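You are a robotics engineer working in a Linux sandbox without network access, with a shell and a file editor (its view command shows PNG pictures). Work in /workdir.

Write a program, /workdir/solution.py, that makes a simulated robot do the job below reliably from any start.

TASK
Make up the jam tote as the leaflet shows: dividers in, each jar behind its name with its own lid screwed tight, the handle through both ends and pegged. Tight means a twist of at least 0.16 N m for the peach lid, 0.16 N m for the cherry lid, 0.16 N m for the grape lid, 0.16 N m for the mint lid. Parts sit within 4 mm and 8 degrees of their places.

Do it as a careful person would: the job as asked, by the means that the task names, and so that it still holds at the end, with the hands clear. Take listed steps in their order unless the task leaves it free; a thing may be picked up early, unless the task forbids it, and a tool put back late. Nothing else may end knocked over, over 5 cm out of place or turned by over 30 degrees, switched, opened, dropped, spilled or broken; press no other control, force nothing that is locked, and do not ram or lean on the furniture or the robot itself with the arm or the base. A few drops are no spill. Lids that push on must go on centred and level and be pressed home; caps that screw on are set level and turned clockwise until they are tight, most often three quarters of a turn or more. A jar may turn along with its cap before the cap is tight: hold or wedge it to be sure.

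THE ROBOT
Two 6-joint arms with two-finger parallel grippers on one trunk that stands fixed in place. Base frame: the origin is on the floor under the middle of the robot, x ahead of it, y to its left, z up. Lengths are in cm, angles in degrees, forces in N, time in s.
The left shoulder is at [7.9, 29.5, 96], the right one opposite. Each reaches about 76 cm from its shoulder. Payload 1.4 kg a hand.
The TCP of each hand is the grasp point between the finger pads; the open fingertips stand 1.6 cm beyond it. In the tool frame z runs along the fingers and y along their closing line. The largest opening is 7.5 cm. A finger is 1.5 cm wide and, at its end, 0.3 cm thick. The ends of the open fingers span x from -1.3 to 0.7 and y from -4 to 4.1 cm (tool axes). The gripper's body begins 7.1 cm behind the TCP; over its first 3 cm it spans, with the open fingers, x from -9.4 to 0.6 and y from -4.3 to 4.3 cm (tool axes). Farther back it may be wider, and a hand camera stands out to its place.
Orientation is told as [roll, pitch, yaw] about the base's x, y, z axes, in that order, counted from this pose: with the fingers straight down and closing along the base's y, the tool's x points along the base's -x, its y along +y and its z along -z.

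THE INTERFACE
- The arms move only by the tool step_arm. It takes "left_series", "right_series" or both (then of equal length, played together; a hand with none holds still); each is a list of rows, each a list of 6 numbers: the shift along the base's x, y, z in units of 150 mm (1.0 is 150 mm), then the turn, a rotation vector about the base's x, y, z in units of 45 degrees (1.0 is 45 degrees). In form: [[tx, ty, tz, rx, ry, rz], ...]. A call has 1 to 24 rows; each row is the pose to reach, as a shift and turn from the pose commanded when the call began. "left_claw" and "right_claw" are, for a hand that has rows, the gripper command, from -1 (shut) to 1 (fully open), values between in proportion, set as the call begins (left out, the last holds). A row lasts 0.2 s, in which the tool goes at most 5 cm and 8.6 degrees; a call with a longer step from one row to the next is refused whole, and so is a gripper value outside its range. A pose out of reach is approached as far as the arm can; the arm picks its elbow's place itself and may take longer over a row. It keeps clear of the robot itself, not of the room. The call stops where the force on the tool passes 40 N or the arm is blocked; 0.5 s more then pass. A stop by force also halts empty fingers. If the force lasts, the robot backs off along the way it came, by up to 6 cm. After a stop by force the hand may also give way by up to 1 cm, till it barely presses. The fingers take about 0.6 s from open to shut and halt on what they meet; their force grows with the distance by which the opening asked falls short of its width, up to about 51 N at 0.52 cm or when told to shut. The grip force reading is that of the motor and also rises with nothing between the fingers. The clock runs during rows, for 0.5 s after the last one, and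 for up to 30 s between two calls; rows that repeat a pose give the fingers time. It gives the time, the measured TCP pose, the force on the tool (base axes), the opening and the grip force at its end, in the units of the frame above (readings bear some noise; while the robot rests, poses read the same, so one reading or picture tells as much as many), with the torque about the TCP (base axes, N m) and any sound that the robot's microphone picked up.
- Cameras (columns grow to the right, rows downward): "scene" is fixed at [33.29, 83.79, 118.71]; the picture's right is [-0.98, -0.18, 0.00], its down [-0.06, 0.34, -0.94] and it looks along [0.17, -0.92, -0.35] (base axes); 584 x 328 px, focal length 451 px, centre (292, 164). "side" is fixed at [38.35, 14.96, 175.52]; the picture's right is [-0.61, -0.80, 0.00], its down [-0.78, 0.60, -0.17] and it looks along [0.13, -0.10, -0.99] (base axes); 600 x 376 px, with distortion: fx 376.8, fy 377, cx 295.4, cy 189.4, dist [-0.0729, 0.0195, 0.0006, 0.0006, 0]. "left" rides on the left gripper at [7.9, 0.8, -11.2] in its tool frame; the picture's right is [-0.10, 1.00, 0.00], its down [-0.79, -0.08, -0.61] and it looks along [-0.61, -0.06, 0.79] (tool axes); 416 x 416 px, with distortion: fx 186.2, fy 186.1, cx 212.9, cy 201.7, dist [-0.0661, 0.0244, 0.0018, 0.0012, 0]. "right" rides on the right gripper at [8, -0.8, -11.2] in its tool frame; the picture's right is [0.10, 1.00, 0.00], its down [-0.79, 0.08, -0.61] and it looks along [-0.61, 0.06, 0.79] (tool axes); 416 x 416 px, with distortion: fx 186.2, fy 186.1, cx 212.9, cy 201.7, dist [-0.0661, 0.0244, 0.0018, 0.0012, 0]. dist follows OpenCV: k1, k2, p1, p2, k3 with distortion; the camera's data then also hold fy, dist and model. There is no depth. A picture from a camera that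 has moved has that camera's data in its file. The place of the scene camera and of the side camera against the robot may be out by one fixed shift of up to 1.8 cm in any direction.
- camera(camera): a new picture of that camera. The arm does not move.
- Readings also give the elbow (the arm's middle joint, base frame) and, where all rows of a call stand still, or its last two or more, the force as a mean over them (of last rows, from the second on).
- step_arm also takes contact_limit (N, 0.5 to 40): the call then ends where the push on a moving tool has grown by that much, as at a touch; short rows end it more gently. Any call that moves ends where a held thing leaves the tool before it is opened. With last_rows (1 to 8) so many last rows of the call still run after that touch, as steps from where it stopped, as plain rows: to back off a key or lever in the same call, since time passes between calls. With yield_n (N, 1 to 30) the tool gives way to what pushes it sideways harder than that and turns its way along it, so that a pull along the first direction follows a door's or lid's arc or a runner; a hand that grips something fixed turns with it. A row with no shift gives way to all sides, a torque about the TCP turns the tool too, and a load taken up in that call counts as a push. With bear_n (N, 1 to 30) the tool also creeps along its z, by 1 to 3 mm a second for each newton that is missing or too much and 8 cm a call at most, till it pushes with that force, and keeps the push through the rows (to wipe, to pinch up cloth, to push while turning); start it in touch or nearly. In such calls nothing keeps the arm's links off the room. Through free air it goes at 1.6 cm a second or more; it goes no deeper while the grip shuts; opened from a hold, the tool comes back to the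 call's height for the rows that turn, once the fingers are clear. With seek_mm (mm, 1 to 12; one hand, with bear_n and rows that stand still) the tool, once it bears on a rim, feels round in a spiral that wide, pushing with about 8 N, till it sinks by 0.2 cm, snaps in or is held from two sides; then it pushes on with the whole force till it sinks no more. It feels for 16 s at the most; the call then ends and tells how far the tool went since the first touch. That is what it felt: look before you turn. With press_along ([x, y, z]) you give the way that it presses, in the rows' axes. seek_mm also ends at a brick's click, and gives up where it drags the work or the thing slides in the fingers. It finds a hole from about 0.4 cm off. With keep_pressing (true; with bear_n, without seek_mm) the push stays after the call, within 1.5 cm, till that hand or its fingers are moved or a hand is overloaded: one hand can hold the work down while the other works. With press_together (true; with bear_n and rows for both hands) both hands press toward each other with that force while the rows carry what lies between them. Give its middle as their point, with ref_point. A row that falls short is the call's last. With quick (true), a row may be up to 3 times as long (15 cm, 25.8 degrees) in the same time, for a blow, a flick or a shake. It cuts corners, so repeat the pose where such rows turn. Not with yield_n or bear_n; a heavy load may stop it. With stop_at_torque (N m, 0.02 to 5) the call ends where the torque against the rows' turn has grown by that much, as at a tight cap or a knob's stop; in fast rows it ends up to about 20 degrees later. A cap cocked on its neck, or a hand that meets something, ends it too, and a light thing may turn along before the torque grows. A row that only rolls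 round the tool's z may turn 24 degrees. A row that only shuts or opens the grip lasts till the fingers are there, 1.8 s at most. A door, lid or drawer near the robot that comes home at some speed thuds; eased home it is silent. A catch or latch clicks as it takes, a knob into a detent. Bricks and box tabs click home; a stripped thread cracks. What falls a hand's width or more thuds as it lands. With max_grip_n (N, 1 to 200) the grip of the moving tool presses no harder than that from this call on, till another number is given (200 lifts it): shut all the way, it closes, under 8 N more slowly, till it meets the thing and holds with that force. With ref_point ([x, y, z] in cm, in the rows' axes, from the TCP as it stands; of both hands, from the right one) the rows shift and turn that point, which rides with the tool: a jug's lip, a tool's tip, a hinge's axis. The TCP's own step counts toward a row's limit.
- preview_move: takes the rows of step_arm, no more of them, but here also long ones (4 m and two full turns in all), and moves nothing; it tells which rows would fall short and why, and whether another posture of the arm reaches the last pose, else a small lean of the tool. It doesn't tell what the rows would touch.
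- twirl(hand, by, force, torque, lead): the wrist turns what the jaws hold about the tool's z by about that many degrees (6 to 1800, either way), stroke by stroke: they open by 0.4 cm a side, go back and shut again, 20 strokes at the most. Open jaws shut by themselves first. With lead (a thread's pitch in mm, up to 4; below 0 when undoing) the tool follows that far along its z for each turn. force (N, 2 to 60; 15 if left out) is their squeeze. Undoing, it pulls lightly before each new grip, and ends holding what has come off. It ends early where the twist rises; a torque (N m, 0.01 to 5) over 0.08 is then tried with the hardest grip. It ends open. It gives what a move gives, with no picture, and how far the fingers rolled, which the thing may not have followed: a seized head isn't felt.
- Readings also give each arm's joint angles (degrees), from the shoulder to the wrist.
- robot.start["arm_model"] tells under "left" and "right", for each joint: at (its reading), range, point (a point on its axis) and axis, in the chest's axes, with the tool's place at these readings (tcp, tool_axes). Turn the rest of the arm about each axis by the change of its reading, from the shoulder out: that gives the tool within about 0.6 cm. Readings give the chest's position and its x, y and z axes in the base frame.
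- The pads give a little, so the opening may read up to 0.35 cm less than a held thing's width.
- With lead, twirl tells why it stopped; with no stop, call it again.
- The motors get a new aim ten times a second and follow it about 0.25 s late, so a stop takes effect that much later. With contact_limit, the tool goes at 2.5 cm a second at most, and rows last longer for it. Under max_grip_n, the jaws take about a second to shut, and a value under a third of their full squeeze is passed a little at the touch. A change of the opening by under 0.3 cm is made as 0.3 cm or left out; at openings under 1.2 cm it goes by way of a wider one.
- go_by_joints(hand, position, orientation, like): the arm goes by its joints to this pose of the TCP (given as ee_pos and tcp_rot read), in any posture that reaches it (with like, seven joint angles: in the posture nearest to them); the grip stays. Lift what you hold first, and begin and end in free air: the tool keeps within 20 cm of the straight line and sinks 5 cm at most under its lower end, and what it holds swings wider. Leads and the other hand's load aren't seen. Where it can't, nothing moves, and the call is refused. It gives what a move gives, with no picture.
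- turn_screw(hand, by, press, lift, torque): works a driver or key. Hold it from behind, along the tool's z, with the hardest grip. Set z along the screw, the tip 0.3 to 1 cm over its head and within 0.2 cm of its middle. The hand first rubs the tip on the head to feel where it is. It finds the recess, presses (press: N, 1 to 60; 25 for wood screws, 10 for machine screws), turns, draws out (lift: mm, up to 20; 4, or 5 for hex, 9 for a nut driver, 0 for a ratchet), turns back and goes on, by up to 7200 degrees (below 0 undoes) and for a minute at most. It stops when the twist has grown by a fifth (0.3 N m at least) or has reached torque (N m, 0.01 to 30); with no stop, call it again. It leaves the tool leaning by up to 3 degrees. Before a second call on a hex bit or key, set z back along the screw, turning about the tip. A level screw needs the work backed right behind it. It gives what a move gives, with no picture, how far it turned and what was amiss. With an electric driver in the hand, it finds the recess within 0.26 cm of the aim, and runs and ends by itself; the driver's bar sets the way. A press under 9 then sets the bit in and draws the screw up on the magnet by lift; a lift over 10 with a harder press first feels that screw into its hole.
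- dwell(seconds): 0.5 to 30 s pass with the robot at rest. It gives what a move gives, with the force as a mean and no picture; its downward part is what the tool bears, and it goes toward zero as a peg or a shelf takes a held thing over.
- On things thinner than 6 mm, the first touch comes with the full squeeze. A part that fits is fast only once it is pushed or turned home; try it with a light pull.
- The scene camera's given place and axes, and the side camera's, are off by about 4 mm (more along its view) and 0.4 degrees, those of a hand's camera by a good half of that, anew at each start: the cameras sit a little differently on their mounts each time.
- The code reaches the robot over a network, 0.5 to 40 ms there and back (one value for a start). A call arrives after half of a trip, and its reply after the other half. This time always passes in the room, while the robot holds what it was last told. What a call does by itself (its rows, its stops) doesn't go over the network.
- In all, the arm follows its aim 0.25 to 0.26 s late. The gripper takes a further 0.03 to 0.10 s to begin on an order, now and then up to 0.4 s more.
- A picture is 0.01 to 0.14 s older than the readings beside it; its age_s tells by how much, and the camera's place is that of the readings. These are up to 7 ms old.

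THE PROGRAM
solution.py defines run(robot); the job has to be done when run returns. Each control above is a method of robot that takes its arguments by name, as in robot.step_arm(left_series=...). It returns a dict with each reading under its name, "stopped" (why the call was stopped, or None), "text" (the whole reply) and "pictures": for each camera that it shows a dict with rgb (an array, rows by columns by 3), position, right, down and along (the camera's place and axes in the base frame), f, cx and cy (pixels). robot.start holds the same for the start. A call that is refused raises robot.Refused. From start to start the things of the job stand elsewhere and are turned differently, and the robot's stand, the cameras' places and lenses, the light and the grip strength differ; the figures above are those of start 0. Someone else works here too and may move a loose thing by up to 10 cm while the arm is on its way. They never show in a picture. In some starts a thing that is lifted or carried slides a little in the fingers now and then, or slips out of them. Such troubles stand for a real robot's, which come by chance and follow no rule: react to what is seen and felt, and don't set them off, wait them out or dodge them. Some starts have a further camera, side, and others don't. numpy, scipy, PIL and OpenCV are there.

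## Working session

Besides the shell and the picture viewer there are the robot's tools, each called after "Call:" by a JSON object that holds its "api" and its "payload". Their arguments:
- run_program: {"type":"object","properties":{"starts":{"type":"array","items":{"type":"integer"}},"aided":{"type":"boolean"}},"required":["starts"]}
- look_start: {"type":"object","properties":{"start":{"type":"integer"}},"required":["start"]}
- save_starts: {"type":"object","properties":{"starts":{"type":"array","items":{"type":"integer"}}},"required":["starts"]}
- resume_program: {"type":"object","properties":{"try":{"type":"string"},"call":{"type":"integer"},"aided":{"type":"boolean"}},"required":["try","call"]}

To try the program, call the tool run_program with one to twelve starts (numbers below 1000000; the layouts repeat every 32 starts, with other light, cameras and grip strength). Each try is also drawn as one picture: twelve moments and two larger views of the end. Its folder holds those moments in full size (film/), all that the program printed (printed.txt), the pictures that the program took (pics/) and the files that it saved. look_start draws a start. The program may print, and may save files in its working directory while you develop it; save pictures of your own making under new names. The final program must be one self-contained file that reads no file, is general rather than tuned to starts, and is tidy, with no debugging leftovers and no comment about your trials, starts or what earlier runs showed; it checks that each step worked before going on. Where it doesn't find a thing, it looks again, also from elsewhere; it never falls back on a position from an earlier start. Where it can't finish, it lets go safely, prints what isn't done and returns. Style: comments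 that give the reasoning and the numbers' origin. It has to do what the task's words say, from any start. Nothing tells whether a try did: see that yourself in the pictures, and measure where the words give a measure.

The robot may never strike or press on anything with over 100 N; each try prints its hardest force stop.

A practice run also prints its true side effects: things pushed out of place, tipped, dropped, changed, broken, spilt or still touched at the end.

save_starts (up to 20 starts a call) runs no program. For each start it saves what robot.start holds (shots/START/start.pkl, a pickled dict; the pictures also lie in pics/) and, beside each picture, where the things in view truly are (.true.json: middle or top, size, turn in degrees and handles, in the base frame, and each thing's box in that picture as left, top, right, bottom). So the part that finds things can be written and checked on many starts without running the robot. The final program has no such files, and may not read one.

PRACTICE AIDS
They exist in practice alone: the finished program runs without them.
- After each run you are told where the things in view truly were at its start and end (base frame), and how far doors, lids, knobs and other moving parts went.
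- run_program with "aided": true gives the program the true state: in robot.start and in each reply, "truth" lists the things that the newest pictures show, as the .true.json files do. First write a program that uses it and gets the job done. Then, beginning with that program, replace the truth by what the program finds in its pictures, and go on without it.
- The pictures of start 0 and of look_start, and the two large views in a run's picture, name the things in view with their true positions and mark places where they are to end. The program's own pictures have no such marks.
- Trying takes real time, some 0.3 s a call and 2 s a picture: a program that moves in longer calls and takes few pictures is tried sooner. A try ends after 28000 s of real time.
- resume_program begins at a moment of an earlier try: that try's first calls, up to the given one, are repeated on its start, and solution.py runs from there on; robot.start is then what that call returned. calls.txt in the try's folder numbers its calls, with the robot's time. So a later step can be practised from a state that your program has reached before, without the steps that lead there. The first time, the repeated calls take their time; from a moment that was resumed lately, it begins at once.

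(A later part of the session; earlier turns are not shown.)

```bash
cd /workdir && wc -l src/*.py && cat src/60_arm.py
```

```text
   106 src/10_math.py
   139 src/20_shapes.py
   121 src/30_things.py
   283 src/40_vision.py
   100 src/50_kinematics.py
   270 src/60_arm.py
   260 src/70_world.py
   151 src/75_paths.py
   117 src/80_looking.py
   336 src/85_handling.py
   161 src/87_lids.py
   116 src/88_handle.py
   125 src/90_job.py
  2285 total


# ---------------------------------------------------------------- the arms
# Two things are learnt on the way: where the hand truly is for given readings (from pictures), and
# by how much each joint trails its command (from readings). The first guesses are typical values
# measured on this kind of arm.

STIFFNESS = np.array([80, 80, 80, 10, 10, 10]) * DEG  # N m per degree of lag
PLAY = np.array([0.21, 0.06, 0.04, 0.04, 0.1, 0.05])  # degrees by which a link trails its motor
ROW_UNITS = np.array([15] * 3 + [45 * DEG] * 3)
WRIST = np.array([0, 0, 0, 1, 1, 1], bool)


class Trouble(Exception):
    """A step did not work out."""


class NoWay(Trouble):
    """An arm cannot get past the things or the other arm."""


class Filter:
    """A Kalman filter, from (name, first guess, sigma) blocks."""

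    def __init__(self, *blocks):
        self.sigma = np.concatenate([sigma for _, _, sigma in blocks]).astype(float)
        self.x = np.concatenate([np.broadcast_to(x, len(sigma)) for _, x, sigma in blocks]).astype(float)
        self.P = np.diag(self.sigma ** 2)
        ends = np.cumsum([len(sigma) for _, _, sigma in blocks])
        self.at = {name: slice(end - len(sigma), end) for (name, _, sigma), end in zip(blocks, ends)}

    def __getitem__(self, name):
        return self.x[self.at[name]]

    def fade(self, name, keep):
        """Forgets part of a block that holds only nearby."""
        k = np.ones(len(self.x))
        k[self.at[name]] = keep
        self.x *= k
        self.P = k[:, None] * self.P * k + np.diag((1 - k * k) * self.sigma ** 2)

    def observe(self, H, value, noise):
        S = H @ self.P @ H.T + noise
        miss = value - H @ self.x
        S += np.diag(np.maximum((miss / 2.5) ** 2 - np.diag(S), 0))  # outliers count for less
        gain = np.linalg.solve(S, H @ self.P).T
        self.x += gain @ miss
        self.P -= gain @ H @ self.P


class Arm:
    """One arm in the world frame, which is the board's. q holds the links' angles as read."""

    def __init__(self, robot, side):
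        self.robot, self.side, self.sign = robot, side, 1 if side == "left" else -1
        self.base = np.eye(4)  # the robot's base in the world, set once the board is found
        self.kin = Kinematics(robot.start, side)
        self.other = self.held = None
        self.shut = False
        self.pinch = 0.0, 200  # the opening and the force with which the held thing was taken
        self.errors = Filter(("offset", 0, [2.5] * 6), ("sag", (0, 0.02, 0.07, 0.31, 0.7, 0), (0.01, 0.03, 0.04, 0.1, 0.2, 0.01)),
                             ("local", 0, (0.06, 0.05, 0.06, 0.12, 0.12, 0.12)),
                             ("base", 0, [1.0] * 3 + [0.7 * DEG] * 3), ("tool", 0, [0.08] * 3 + [0.15 * DEG] * 3))
        self.lags = Filter(("weight", 0, (0.01, 0.02, 0.03, 0.1, 0.1, 0.01)),
                           ("friction", (0.45, 0.6, 0.7, 0.95, 0.8, 0.88) + PLAY, (0.1, 0.25, 0.25, 0.2, 0.15, 0.1)),
                           ("payload", 0, [0.15]), ("load", (0, 0.1, 0.1, 0.15, 0, 0), (0.01, 0.02, 0.04, 0.08, 0.01, 0.01)),
                           ("rising", 0, (0.08, 0.15, 0.18, 0.18, 0.14, 0.14)), ("falling", 0, (0.08, 0.15, 0.18, 0.18, 0.14, 0.14)))
        self.command = self.tool_in(robot.start)
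        self.q = self.kin.solve(self.command)[0]
        self.way = np.zeros(6)  # each joint's last direction
        self.adrift = True  # the commanded pose is not known exactly
        self.lens = Picture(robot.start["pictures"][side])
        self.mount = inv(self.command) @ self.lens.told  # the camera in the tool frame
        self.read(robot.start)

    def tool_in(self, reply):
        R = Rotation.from_euler("xyz", reply[self.side + "_tcp_rot"], degrees=True).as_matrix()
        return pose(reply[self.side + "_ee_pos"], R @ FINGERS_DOWN)

    def read(self, reply):
        self.gap, self.angles = reply[self.side + "_finger_gap"], reply[self.side + "_joint angles"]
        self.force, self.torque = (np.array(reply[self.side + name]) for name in ("_ft_force", "_wrist_torque"))
        motors = self.kin.solve(self.tool_in(reply))[0]
        q = motors - PLAY * np.clip((self.kin.solve(self.command)[0] - motors) / 0.4, -1, 1)
        moved = np.abs(q - self.q)
        self.errors.fade("local", np.exp(-moved.sum() / 80))
        for name in ("rising", "falling"):
            self.lags.fade(name, np.exp(-moved / 25 - moved.sum() / 400))
        self.q = q

    # -- where the hand truly is

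    def ends(self):
        """The robot's base in the world, and the true tool in the nominal one."""
        base, tool = self.errors["base"], self.errors["tool"]
        return (self.base @ shifted(about(self.kin.base, exp_rot(base[3:])), base[:3]),
                pose(tool[:3], exp_rot(tool[3:])))

    def bend(self, q):
        return self.errors["offset"] + self.errors["local"] + self.errors["sag"] * self.kin.gravity(q)

    def chain(self, q):
        """The true tool pose, joint places and joint axes for readings q."""
        base, tool = self.ends()
        T, points, axes = self.kin.chain(q + self.bend(q))
        return base @ T @ tool, apply(base, points), axes @ base[:3, :3].T

    def pose(self, q):
        return self.chain(q)[0]

    @property
    def T(self):
        return self.pose(self.q)

    def solve(self, T):
        """The readings at which the tool is truly at T, and their leeway to the limits."""
        base, tool = self.ends()
        true, short = self.kin.solve(inv(base) @ T @ inv(tool))
        q = true - self.bend(true - self.bend(true))
        return q, np.where(short > 0, -90.0, self.kin.leeway(q))

    def jacobian(self, q):
        return both(self.ends()[0]) @ self.kin.jacobian(q + self.bend(q))

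    def doubt(self):
        """The hand's pose as an unknown for a match."""
        J, T = self.jacobian(self.q), self.T
        base = both(self.base)
        base[:3, 3:] = np.cross(self.base[:3, :3].T, T[:3, 3] - apply(self.ends()[0], self.kin.base)).T
        H = np.hstack([J, J * self.kin.gravity(self.q), J, base, both(T)])
        spread = np.linalg.cholesky(H @ self.errors.P @ H.T + np.diag([0.015] * 3 + [0.03 * DEG] * 3) ** 2)
        free = Free(T[:3, 3], spread)
        free.gain = self.errors.P @ np.linalg.solve(spread, H).T
        return free

    def learn(self, free):
        """Takes over what a match found out about the hand's pose."""
        found = free.motion() @ self.T
        left = np.linalg.solve(free.spread, np.linalg.solve(free.spread, free.cov).T)
        step = free.gain @ free.z
        self.errors.x += step
        self.errors.P += np.diag((0.05 * step) ** 2) - free.gain @ (np.eye(6) - left) @ free.gain.T
        # The rest is a bending under load or the error of linearising, and holds only here.
        self.errors["local"][:] += np.linalg.solve(self.jacobian(self.q), twist(self.T, found))

    # -- moving

    def lag_terms(self, q, way):
        weight = self.kin.gravity(q)
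        per_newton = np.zeros(6)
        if self.held:
            J, lever = self.kin.jacobian(q), self.kin.pose(q)[:3, :3] @ apply(self.held.local, self.held.shape.middle)
            per_newton = (J[2] + np.cross(J[3:].T, lever)[:, 2]) * 0.01 / DEG / STIFFNESS
        return np.column_stack([np.diag(weight), np.diag(way), per_newton, np.diag(way * np.abs(weight)),
                                np.diag(way > 0), np.diag(way < 0)])

    def lag(self, q, way):
        return self.lag_terms(q, way) @ self.lags.x

    def noise(self, q):
        """The covariance with which moving joints miss their aims. The controller's own error is in
        the tool's pose, so a straight elbow magnifies it in the joints."""
        spread = np.linalg.solve(self.kin.jacobian(q), np.diag([0.05] * 3 + [0.09 * DEG] * 3))
        return spread @ spread.T + np.diag([0.04, 0.06, 0.06, 0.08, 0.08, 0.08]) ** 2

    def anchor(self):
        """Rows count from the commanded pose, which no reading tells after a stop. A move by joints
        to where the arm rests makes it known again."""
        command = self.kin.pose(self.q + self.lag(self.q, np.zeros(6)))
        angles = Rotation.from_matrix(command[:3, :3] @ FINGERS_DOWN).as_euler("xyz", degrees=True)
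        try:
            self.reply = self.robot.go_by_joints(hand=self.side, position=command[:3, 3].tolist(),
                                                 orientation=angles.tolist(), like=list(self.angles))
        except self.robot.Refused:
            return
        self.command, self.way, self.adrift = command, np.zeros(6), bool(self.reply["stopped"])
        self.read(self.reply)

    def send(self, commands, **options):
        """Plays commanded joint angles, with rows put in wherever a step would be too long."""
        path, last, pace = [], self.kin.solve(self.command)[0], 3 if options.get("quick") else 1
        for c in commands:
            step = twist(self.kin.pose(last), self.kin.pose(c))
            n = int(max(norm(step[:3]) / 4.4, norm(step[3:]) / (7.5 * DEG), np.abs(c - last).max() / 9) / pace) + 1
            path += list(self.kin.pose(np.linspace(last, c, n + 1)[1:]))
            last = c
        while path:
            part, path = path[:24], path[24:]
            rows = [(twist(self.command, T) / ROW_UNITS).tolist() for T in part]
            try:
                reply = self.robot.step_arm(**{self.side + "_series": rows}, **options)
            except self.robot.Refused as reason:
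                raise Trouble(f"a move was refused: {reason}")
            self.command = part[-1]
            lost = reply["stopped"] or "out of reach" in reply["text"]
            for arm in (self, self.other) if lost else ():  # the controller now aims at about where they are
                arm.command, arm.adrift = arm.tool_in(reply), True
            self.read(reply)
            self.other.read(reply)
            if lost:
                break
        self.reply = reply
        return not lost

    def follow(self, path, push=None, joints=None, free=True, hold=1, **options):
        """Moves through joint angles, each command leading by the joint's lag. `push` is a wrench
        (N, N m) to exert, or one for each row; `joints` are those that may move, and `free` says
        that the hand meets nothing, so that the lags can be learnt."""
        if self.adrift:
            self.anchor()
        start, resting = self.q, self.kin.solve(self.command)[0]
        pushes = np.broadcast_to(0 if push is None else push, (len(path), 6)) * [0.01, 0.01, 0.01, 1, 1, 1] / DEG
        path = np.vstack([start, path])
        moves = np.ptp(path, axis=0) > 0.08 if joints is None else joints
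        way, turned, commands = self.way.copy(), start.copy(), []
        for before, q, wrench in zip(path, path[1:], pushes):
            now = np.where(moves & (np.abs(q - before) > 1e-3), np.sign(q - before), way)
            turned = np.where(now != way, before, turned)
            way = now
            lead = self.lag(q, way) + self.jacobian(q).T @ wrench * (1 / STIFFNESS + self.errors["sag"])
            for at in (q,) if commands else (before, q):  # the first row takes up the slack
                commands.append(np.where(moves | (push is not None), at + lead, resting))
        done = self.send(commands + commands[-1:] * hold, **options)
        self.way = way
        self.check_load()
        went = (self.q - turned) * way
        k = moves & (went > 0.7)
        if free and push is None and k.any() and not self.adrift:
            self.lags.observe(self.lag_terms(self.q, way)[k], (commands[-1] - self.q)[k], self.noise(self.q)[np.ix_(k, k)])
        return done

    def check_load(self):
        if self.held and (self.reply["stopped"] or self.gap < 0.6 * self.pinch[0]):
            raise Trouble(f"the move with the {self.held.name} went wrong: {self.reply['stopped'] or 'it slipped out'}")

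    def carry_on(self, goal):
        """Adds a move to the standing command. Joints that go on the way they came then start together."""
        commands = self.kin.solve(self.command)[0] + self.line(goal, 0.5) - self.q
        self.send([*commands, commands[-1]])
        self.check_load()

    def line(self, goal, step=1.0, point=(0, 0, 0)):
        """Joint angles that take the tool to a pose, or as far toward it as the arm reaches, while
        a point of the tool goes straight."""
        shift = pose(point)
        start = self.T @ shift
        x = twist(start, goal @ shift)
        n = int(max(norm(x[:3]) / step, norm(x[3:]) / (3 * step * DEG)) + 1.5)
        q, leeway = self.solve(np.array([twisted(start, u * x) @ inv(shift) for u in eased(n)]))
        within = np.logical_and.accumulate(leeway > min(self.kin.leeway(self.q), 0) - 3)
        return q[within] if within[0] else self.q[None]

    def grip(self, gap, force=200, rows=4):
        """Opens to a gap, or shuts with a limited force when the gap is 0."""
        here, self.shut = self.kin.solve(self.command)[0], gap == 0
        self.send([here] * rows, max_grip_n=force, **{self.side + "_claw": 2 * gap / WIDEST - 1})

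    def picture(self):
        return Picture(self.robot.camera(camera=self.side)["pictures"][self.side])


def eased(n):
    """n shares of a way, from the first step to the end, that start and stop gently."""
    u = np.arange(1, n + 1) / n
    return 1 - (1 - u) ** 2.3 * (1 + 1.6 * u)


def both(T):
    """Turns a twist by a pose's rotation."""
    return np.kron(np.eye(2), T[:3, :3])
```

```bash
cd /workdir && cat src/87_lids.py src/88_handle.py src/90_job.py
```

```text
# ---------------------------------------------------------------- lids
# No hand can reach the tote with its fingers upright, and the posts and neighbours leave little
# room, so a lid is turned in strokes, the slanted hand swinging round it. Fingers cannot get at a jar
# in its cell; pressing it on the tote's floor holds it, with about 0.012 N m for each newton. The
# torque reading is too rough to tell 0.16 N m, so the press sets the twist: once the lid is home, it
# tightens until the jar turns along, at about 0.27 N m.

LID_OPENING = 5.3
# The press (N) by the degrees made: light while the thread catches, hard from just before its end at 270.
PRESSES = (0, 45, 220, 260), (8, 13, 13, 23)
FULL_TURN = 390  # 270 of thread and 30 of tightening, with a quarter more for the jar's creeping along
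COURSES = np.arange(-180, 180, 2.5)


def lid_grips(courses, tilts):
    """Grips 2 mm short of the lid's middle, which keeps the fingertips off the tote's ends."""
    grips = grips_at((0, 0, 1.05), courses, tilts)
    grips[..., :3, 3] -= 0.2 * unit(grips[..., :3, 2] * (1, 1, 0))
    return grips


def cell(flavour):
    """A jar's place in the tote; at the ends 0.5 mm off the middle, so that its lid clears the post."""
    return pose((0, np.clip(CELL_Y[flavour], -7.9, 7.9), FLOOR_Z))


def arcs(world, arm, flavour):
    """For each tilt, the best range of courses over which a hand can turn a lid: (merit, from, to)."""
    found, skip = [], [world.lids[flavour], world.jars[flavour]]
    at = pose(apply(world.tote.T @ cell(flavour), LID_SEAT * EZ))
    for row in rate(world, arm, at @ lid_grips(COURSES, TILTS), LID_OPENING, skip, 0.4):
        best = -np.inf, 0, 0
        for a, b in np.flatnonzero(np.diff(np.r_[0, row > -np.inf, 0])).reshape(-1, 2):
            for low, high in itertools.combinations(range(a, b), 2):
                if 3 <= high - low <= 28:
                    best = max(best, (np.log(high - low) + 0.4 * row[low:high + 1].min(), COURSES[high], COURSES[low]))
        found.append(best)
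    return np.array(found)


def check_lid(world, flavour):
    """Looks with both cameras whether a lid sits level and centred on its jar, and gives its height."""
    lid, jar = world.lids[flavour], world.jars[flavour]
    for _ in range(2):
        jar.disturb()
        lid.disturb()
        if world.look(*world.arms, focus=[jar, lid]) and seen(lid, 0.3):
            break
    else:
        lid.lose()
        raise Trouble(f"the {lid.name} does not show on its jar")
    if lid.local[2, 3] > LID_REST + 0.2 or angle(lid.T[:3, 2], EZ) > 5:
        lid.put(lid.T, None, [0.1] * 3, [2] * 3)
        raise Trouble(f"the {lid.name} sits askew")
    return lid.local[2, 3]


def set_lid(world, flavour):
    """Sets a lid on its jar."""
    lid, jar = world.lids[flavour], world.jars[flavour]
    arm = place(world, lid, lid_grips(ROUND, TILTS), 2 * LID_R, 200, jar, pose((0, 0, LID_REST)), ROUND,
                JAR_H - LID_REST, (0.08, 0.08, 0.15), (1.2, 1.2, 6))
    lid.turned = 0.0
    withdraw(world, arm)
    lid.put(jar.T @ pose((0, 0, check_lid(world, flavour))), jar, (0.02, 0.02, 0.05), [0.3] * 3)


class Turner:
    """A hand at work on the lid of a jar in the tote, over the arc that suits best."""

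    def __init__(self, world, flavour):
        self.world, self.flavour = world, flavour
        self.lid, self.jar = world.lids[flavour], world.jars[flavour]
        options = np.array([arcs(world, arm, flavour) for arm in world.arms])
        which, row = np.unravel_index(options[..., 0].argmax(), options.shape[:2])
        merit, self.start, self.end = options[which, row]
        if merit == -np.inf:
            raise Trouble(f"no room to turn the {self.lid.name}")
        self.arm, self.tilt = world.arms[which], TILTS[row]
        self.centre = inv(lid_grips([0], [self.tilt])[0, 0])[:3, 3]  # the lid's, in the tool frame

    def offset(self):
        """From the middle of the cell to the lid, seen from above."""
        return (self.lid.T - self.world.tote.T @ cell(self.flavour))[:3, 3] * (1, 1, 0)

    def tool(self, course, follow=1):
        """The tool's pose on a course. Across the fingers it aims at the middle of the cell, so that
        shutting centres the jar; along them it follows the lid, or else aims at the middle too."""
        ahead, offset = turn(EZ, course)[:, 0], self.offset()
        return pose(self.lid.T[:3, 3] - offset + follow * ahead * (ahead @ offset)) @ lid_grips([course], [self.tilt])[0, 0]

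    def straddle(self):
        """Brings the open fingers round the lid, and the other hand's camera to watch."""
        world, arm = self.world, self.arm
        approach(world, arm, self.tool(self.start), LID_OPENING)
        if not confirm(world, arm, world.tote):
            approach(world, arm, self.tool(self.start), LID_OPENING)
        watch(world, arm, [*map(self.tool, np.linspace(self.start, self.end, 4)), arm.T], outline(self.lid.shape, self.lid.T))
        check_lid(world, self.flavour)
        if not descend(arm, self.tool(self.start)):
            raise Trouble(f"the fingers met something by the {self.lid.name}")

    def swing(self, course):
        """Takes the open fingers round the lid to a course, and looks. Gives the lid's height."""
        self.arm.follow(self.arm.line(self.tool(course), 1.3, self.centre), hold=2)
        return check_lid(self.world, self.flavour)

    def pinch(self, course):
        if not settle(self.world, self.arm, self.tool(course), GRIP_POINT, (0.25, 0.25, 0.2), (3, 3, 5), 5, [self.jar]):
            raise Trouble(f"the fingers do not get round the {self.lid.name}")
        self.arm.grip(0)
        if abs(self.arm.gap - 2 * LID_R) > 0.45:
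            raise Trouble(f"the fingers missed the {self.lid.name}")

    def release(self):
        tote = self.world.tote
        self.arm.grip(LID_OPENING)
        self.jar.put(tote.T @ cell(self.flavour), tote, (0.15, 0.15, 0.01), [0.2] * 3)
        tote.disturb(0.3)

    def stroke(self):
        """Bears down on the gripped lid, turns it clockwise and eases off, all in one move, since an
        arm that comes to rest under a hard press reports that it is blocked."""
        arm, before = self.arm, self.arm.T
        q = arm.line(self.tool(self.end, 0), 1.3, self.centre)
        force = np.interp(self.lid.turned, *PRESSES) * np.r_[0.6, 1, np.ones(len(q)), 0.6, 0.2, 0]
        q = np.vstack([arm.q, arm.q, q, q[[-1] * 3]])
        down = -np.outer(force, EZ)
        arm.follow(q, push=np.c_[down, np.cross(arm.pose(q)[:, :3, :3] @ self.centre, down) / 100])
        made = -twist(before, arm.T)[5] / DEG
        if made < 0.3 * (self.start - self.end):
            raise Trouble(f"the {self.lid.name} does not turn")
        self.lid.turned += made


def screw_lid(world, flavour):
    """Runs a lid down its thread and tightens it, then shoves the jar to the middle of its cell."""
    turner = Turner(world, flavour)
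    turner.straddle()
    lid, height = turner.lid, check_lid(world, flavour)
    dev('turner', flavour, turner.arm.side, turner.tilt, turner.start, turner.end)
    while lid.turned < FULL_TURN or height > LID_SEAT + 0.13:
        if lid.turned > 2 * FULL_TURN:
            raise Trouble(f"the {lid.name} does not go down its thread")
        turner.pinch(turner.start)
        turner.stroke()
        turner.release()
        height = turner.swing(turner.start)
        dev('stroke total %.0f z %.2f' % (lid.turned, height), turner.offset()[:2], lid.support, rel(world, flavour))
    for course in (turner.start, turner.end) * 2:
        if norm(turner.offset()) < 0.25:
            break
        turner.swing(course)
        turner.pinch(course)
        turner.release()
        check_lid(world, flavour)
        dev('centred', turner.offset()[:2], rel(world, flavour))
    lid.tight = True
    withdraw(world, turner.arm)


# ---------------------------------------------------------------- the handle and its pegs
# The handle is held by one end and pushed in from outside, through the near post and then the far
# one. Places along that way are given as how far the handle's middle is from the tote's.

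POST_Y = (POST_IN + POST_OUT) / 2
BEFORE_NEAR, BEFORE_FAR = BAR_HALF[1] + POST_OUT + 0.7, BAR_HALF[1] - POST_IN + 0.7
BAR_DIAGONAL, BAR_OPENING = 2 * np.hypot(BAR_HALF[0], BAR_HALF[2]), 2.9
HALF_TURNS = poses(np.zeros(3), turns(2, [0, 180]))
PEG_IN = 0.75  # a peg is guided this far; deeper, the fingers would meet the post


def bar_pose(y):
    return pose((0, y, HOLE_Z))


def bar_grips():
    """Only a hand that leans far forward reaches the handle's rests, so it is pinched across its
    diagonal, 1 cm from an end. One column for each way round that it may lie."""
    R = turns(1, [-33, -40, -47])[:, None, None] @ aimed(np.array([-90.0, 90.0])[:, None], np.arange(-50, 51, 5.0))
    R = R.reshape(-1, 3, 3)
    grips = np.vstack([poses((0, k * (BAR_HALF[1] - 1), 0) - R @ GRIP_POINT, R) for k in (-1, 1)])
    return HALF_TURNS @ grips[:, None]


def rate_threading(world, arm, grips, strict=True):
    """The merit of grips for the whole way in, from the side on which they hold the handle."""
    sides = np.sign(grips[..., 1, 3])
    return np.min([rate(world, arm, world.tote.T @ poses(np.multiply.outer(y * sides, EY) + HOLE_Z * EZ, np.eye(3)) @ grips,
                        BAR_OPENING, [world.bar], 2, strict) for y in (0, BEFORE_NEAR / 2, BEFORE_NEAR)], 0)


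def at_post(world, end):
    """How far the handle's axis passes from the middle of a post's hole, and whether it is in it."""
    T = inv(world.tote.T) @ world.bar.T
    distance = (end * POST_Y - T[1, 3]) / (T[1, 1] + 1e-9)
    miss = norm(T[:3, 3] + distance * T[:3, 1] - (0, end * POST_Y, HOLE_Z))
    return miss, miss < 0.5 and abs(distance) < BAR_HALF[1]


def slide(world, arm, T, tolerance):
    """Moves the held handle to pose T (tote's frame), asking for more where friction holds it back."""
    bar, extra = world.bar, 0.0
    goal = world.tote.T @ T
    for _ in range(3):
        arm.follow(arm.line(goal @ pose(extra * EY) @ inv(bar.local), 0.6), free=False, hold=2)
        short = -apply(inv(goal), bar.T[:3, 3])[1]
        if abs(short) < tolerance:
            break
        extra = np.clip(extra * (extra * short > 0) + 0.6 * short, -1, 1)
    world.tote.disturb(0.7)


def thread_bar(world):
    """Puts the handle through both posts. Each move is chosen from what the last pictures show."""
    bar, tote, grips = world.bar, world.tote, bar_grips()
    arm = take(world, bar, grips, BAR_DIAGONAL, 200, lambda arm: rate_threading(world, arm, grips).max(1))
    entered = at_post(world, 1)[1] or at_post(world, -1)[1]
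    flip = HALF_TURNS[int(bar.T[:3, 1] @ tote.T[:3, 1] < 0) if entered else
                      rate_threading(world, arm, HALF_TURNS @ inv(bar.local), False).argmax()]
    side = np.sign((flip @ inv(bar.local))[1, 3])
    at = lambda y: shifted(bar_pose(side * y), 0.06 * EZ) @ flip  # a sliding hand sags by that much
    tool = lambda y: tote.T @ at(y) @ inv(bar.local)

    def watch_post(end, ys):
        hole = apply(tote.T, (0, end * POST_Y, HOLE_Z))
        watch(world, arm, [*map(tool, ys), arm.T],
              np.vstack([outline(shape, T, hole, 2.7) for shape, T in ((TOTE, tote.T), (BAR, tote.T @ at(ys[0])))]))
        return end

    if not entered:
        approach(world, arm, tool(BEFORE_NEAR))
    watched = None
    for _ in range(24):
        end = -side if at_post(world, side)[1] else side
        if watched != end:
            watched = watch_post(end, [BEFORE_NEAR, BEFORE_NEAR - 3] if end == side else [BEFORE_FAR, 0, 10, 20])
        check_hold(world, arm, tote)
        (near, in_near), (far, in_far) = at_post(world, side), at_post(world, -side)
        y = side * apply(inv(tote.T), bar.T[:3, 3])[1]
        dev('bar', side, 'near %.2f far %.2f y %.2f' % (near, far, y), twist(tote.T @ at(y), bar.T) * _TW, arm.gap, arm.force)
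        tip = apply(bar.local @ flip, -side * BAR_HALF * EY)
        if in_near and in_far:
            if abs(y) < 0.09:
                break
            slide(world, arm, at(0), 0.08)
        elif not in_near:
            if near < 0.2 and abs(y - BEFORE_NEAR) < 0.55:
                slide(world, arm, at(BEFORE_NEAR - 1.8), 0.4)
            else:
                if norm(twist(arm.T, tool(BEFORE_NEAR))[:3]) > 0.6:
                    descend(arm, tool(BEFORE_NEAR))
                settle(world, arm, tool(BEFORE_NEAR), tip, (0.12, 0.3, 0.12), (0.7, 2.5, 0.7), 4)
        elif far < 0.22 and abs(y - BEFORE_FAR) < 0.55:
            slide(world, arm, at(BEFORE_FAR - 1.8), 0.4)
        else:
            slide(world, arm, at(max(y - 10.5, BEFORE_FAR)), 0.5)
    if not (at_post(world, 1)[1] and at_post(world, -1)[1]):
        raise Trouble("the handle does not go through the posts")
    let_go(arm, BAR_OPENING, tote)
    bar.put(tote.T @ pose((0, bar.local[1, 3], HOLE_Z - 0.1)), tote, (0.06, 0.2, 0.04), (0.2, 1.5, 0.3))
    withdraw(world, arm)
    verify(world, bar, bar_pose(0), arm)


def insert_peg(world, end):
    """Sets a peg into the handle, outside the post at one end."""
    bar, home = world.bar, pose((0, end * PEG_Y, PEG_Z))
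    peg = next_loose(world, world.pegs, apply(bar.T, home[:3, 3]))
    grips = grips_at((0, 0, 2.9), np.arange(-180, 180, 10.0), np.arange(-165, 166, 10.0))
    arm = place(world, peg, grips, 2 * HEAD_R, 200, bar, shifted(home, (SHAFT_H - PEG_IN) * EZ), ROUND, PEG_IN,
                (0.07, 0.07, 0.25), (3, 3, 20), home=(0, end * (PEG_Y + 0.05), 0))
    peg.put(bar.T @ shifted(home, 0.2 * EZ), bar, (0.06, 0.06, 0.4), (2, 2, 2))
    withdraw(world, arm)
    verify(world, peg, home, arm)


# ---------------------------------------------------------------- the job

ORDER = ("peach", "mint", "grape", "cherry")  # the end cells first, while their neighbours leave room
ATTEMPTS = 6


def next_loose(world, things, near):
    """Of several like things, the one that is in a hand, or else the loose one nearest to a point."""
    return min((t for t in things if not isinstance(t.parent, Thing)),
               key=lambda t: (t.parent is None) * norm(t.T[:3, 3] - near))


def verify(world, thing, goal, arm):
    """Looks whether a thing sits at its goal in its parent's frame. If not, it counts as loose again."""
    world.look(arm, arm.other, focus=[world.tote, thing])
    if not seen(thing):
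        inspect(world, arm, outline(thing.shape, thing.T), [thing])
    miss = twist(goal, thing.local)[:3]
    dev('verify', thing.name, miss, angle(thing.local[:3, 2], EZ), thing.support)
    if not seen(thing, 0.3):
        thing.lose()
        raise Trouble(f"the {thing.name} does not show in its place")
    if np.hypot(*miss[:2]) > 0.5 or abs(miss[2]) > 0.3 or angle(thing.local[:3, 2], EZ) > 7:
        thing.put(thing.T, None, [0.2] * 3, [2] * 3)
        raise Trouble(f"the {thing.name} does not sit in its place")


def insert_divider(world, y):
    tote, goal, yaws = world.tote, pose((0, y, FLOOR_Z)), (0, 180)
    divider = next_loose(world, world.dividers, apply(tote.T, goal[:3, 3]))
    arm = place(world, divider, grips_at((0, 0, 2.5), yaws, TILTS), DIVIDER_T, 200, tote, goal, yaws,
                WALL_Z - FLOOR_Z, (0.08, 0.08, 0.25), (3, 1.5, 1))
    withdraw(world, arm)
    verify(world, divider, goal, arm)
    divider.put(tote.T @ goal, tote, (0.05, 0.06, 0.02), (1, 0.3, 0.7))


def insert_jar(world, flavour):
    """Takes a jar by its neck, which is 3.9 cm across, and sets it into its cell."""
    tote, jar, goal = world.tote, world.jars[flavour], cell(flavour)
    arm = place(world, jar, grips_at((0, 0, 5.13), ROUND, TILTS), 3.9, 200, tote, goal, ROUND,
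                WALL_Z - FLOOR_Z, (0.13, 0.13, 0.25), (2.5, 2.5, 10))
    withdraw(world, arm)
    verify(world, jar, goal, arm)
    jar.put(tote.T @ pose(np.r_[jar.local[:2, 3], FLOOR_Z]), tote, (0.15, 0.15, 0.02), [0.3] * 3)


def to_do(world):
    """The steps that are still open, in the leaflet's order: (what, function, its arguments)."""
    tote, bar = world.tote, world.bar
    empty = lambda things, host, side: not any(t.parent is host and t.local[1, 3] * side > 0 for t in things)
    name = lambda side: "left" if side > 0 else "right"
    steps = [(f"put the {name(y)} divider in", insert_divider, [y]) for y in SLOT_Y if empty(world.dividers, tote, y)]
    steps += [(f"put the {f} jar behind its name", insert_jar, [f]) for f in ORDER if world.jars[f].parent is not tote]
    for f in ORDER:
        steps += [(f"set the {f} lid on", set_lid, [f])] * (world.lids[f].parent is not world.jars[f])
        steps += [(f"screw the {f} lid tight", screw_lid, [f])] * (not world.lids[f].tight)
    steps += [("put the handle through both ends", thread_bar, [])] * (bar.parent is not tote)
    return steps + [(f"peg the handle's {name(k)} end", insert_peg, [k]) for k in (1, -1) if empty(world.pegs, bar, k)]


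def recover(world):
    """After a trouble: finds out what the hands still hold, frees them otherwise, and looks at the tote."""
    for arm in world.arms:
        if arm.held:
            arm.grip(0, arm.pinch[1], rows=5)
            if arm.gap < 0.6 * arm.pinch[0]:
                arm.held.lose()
                arm.held = None
        if not arm.held:
            if arm.shut:
                arm.grip(min(arm.gap + 1.0, WIDEST))
            withdraw(world, arm)
    arm, tote = min(world.arms, key=lambda a: (a.held is not None, norm(a.T[:3, 3]))), world.tote
    tote.disturb(1.5)
    tote.astray = not (inspect(world, arm, outline(TOTE, tote.T), [tote], 22) and seen(tote))


def work(world):
    """Does the open steps one by one, each up to ATTEMPTS times."""
    failures, troubled = collections.Counter(), False
    while steps := to_do(world):
        what, step, arguments = steps[0]
        if failures[what] >= ATTEMPTS:
            return
        try:
            if troubled:
                troubled = False
                recover(world)
            search_for(world, [t for t in world.things if t.parent is None and (t.local is None or t.astray)])
            step(world, *arguments)
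            save_state(what.replace(' ', '-').replace("'", ''))
        except Trouble as trouble:
            print(f"Trouble ({what}): {trouble}")
            failures[what] += 1
            troubled = True


def finish(world):
    """Puts down what is still in a hand, and takes both hands away from the work."""
    for arm in world.arms:
        try:
            if arm.held and not (arm.held is world.bar and (at_post(world, 1)[1] or at_post(world, -1)[1])):
                put_down(world, arm)
            elif arm.shut:
                arm.grip(min(arm.gap + 1.2, WIDEST))
                arm.held = None
            park(world, arm)
        except Trouble as trouble:
            print(f"Trouble (clearing the {arm.side} hand): {trouble}")


def run(robot):
    world = World(robot)
    try:
        survey(world)
    except Trouble as trouble:
        print(f"Trouble (looking round): {trouble}")
    if world.views:
        work(world)
        finish(world)
    left = [what for what, _, _ in to_do(world)]
    print("Not done: " + "; ".join(left) if left else "The tote is made up.")
```

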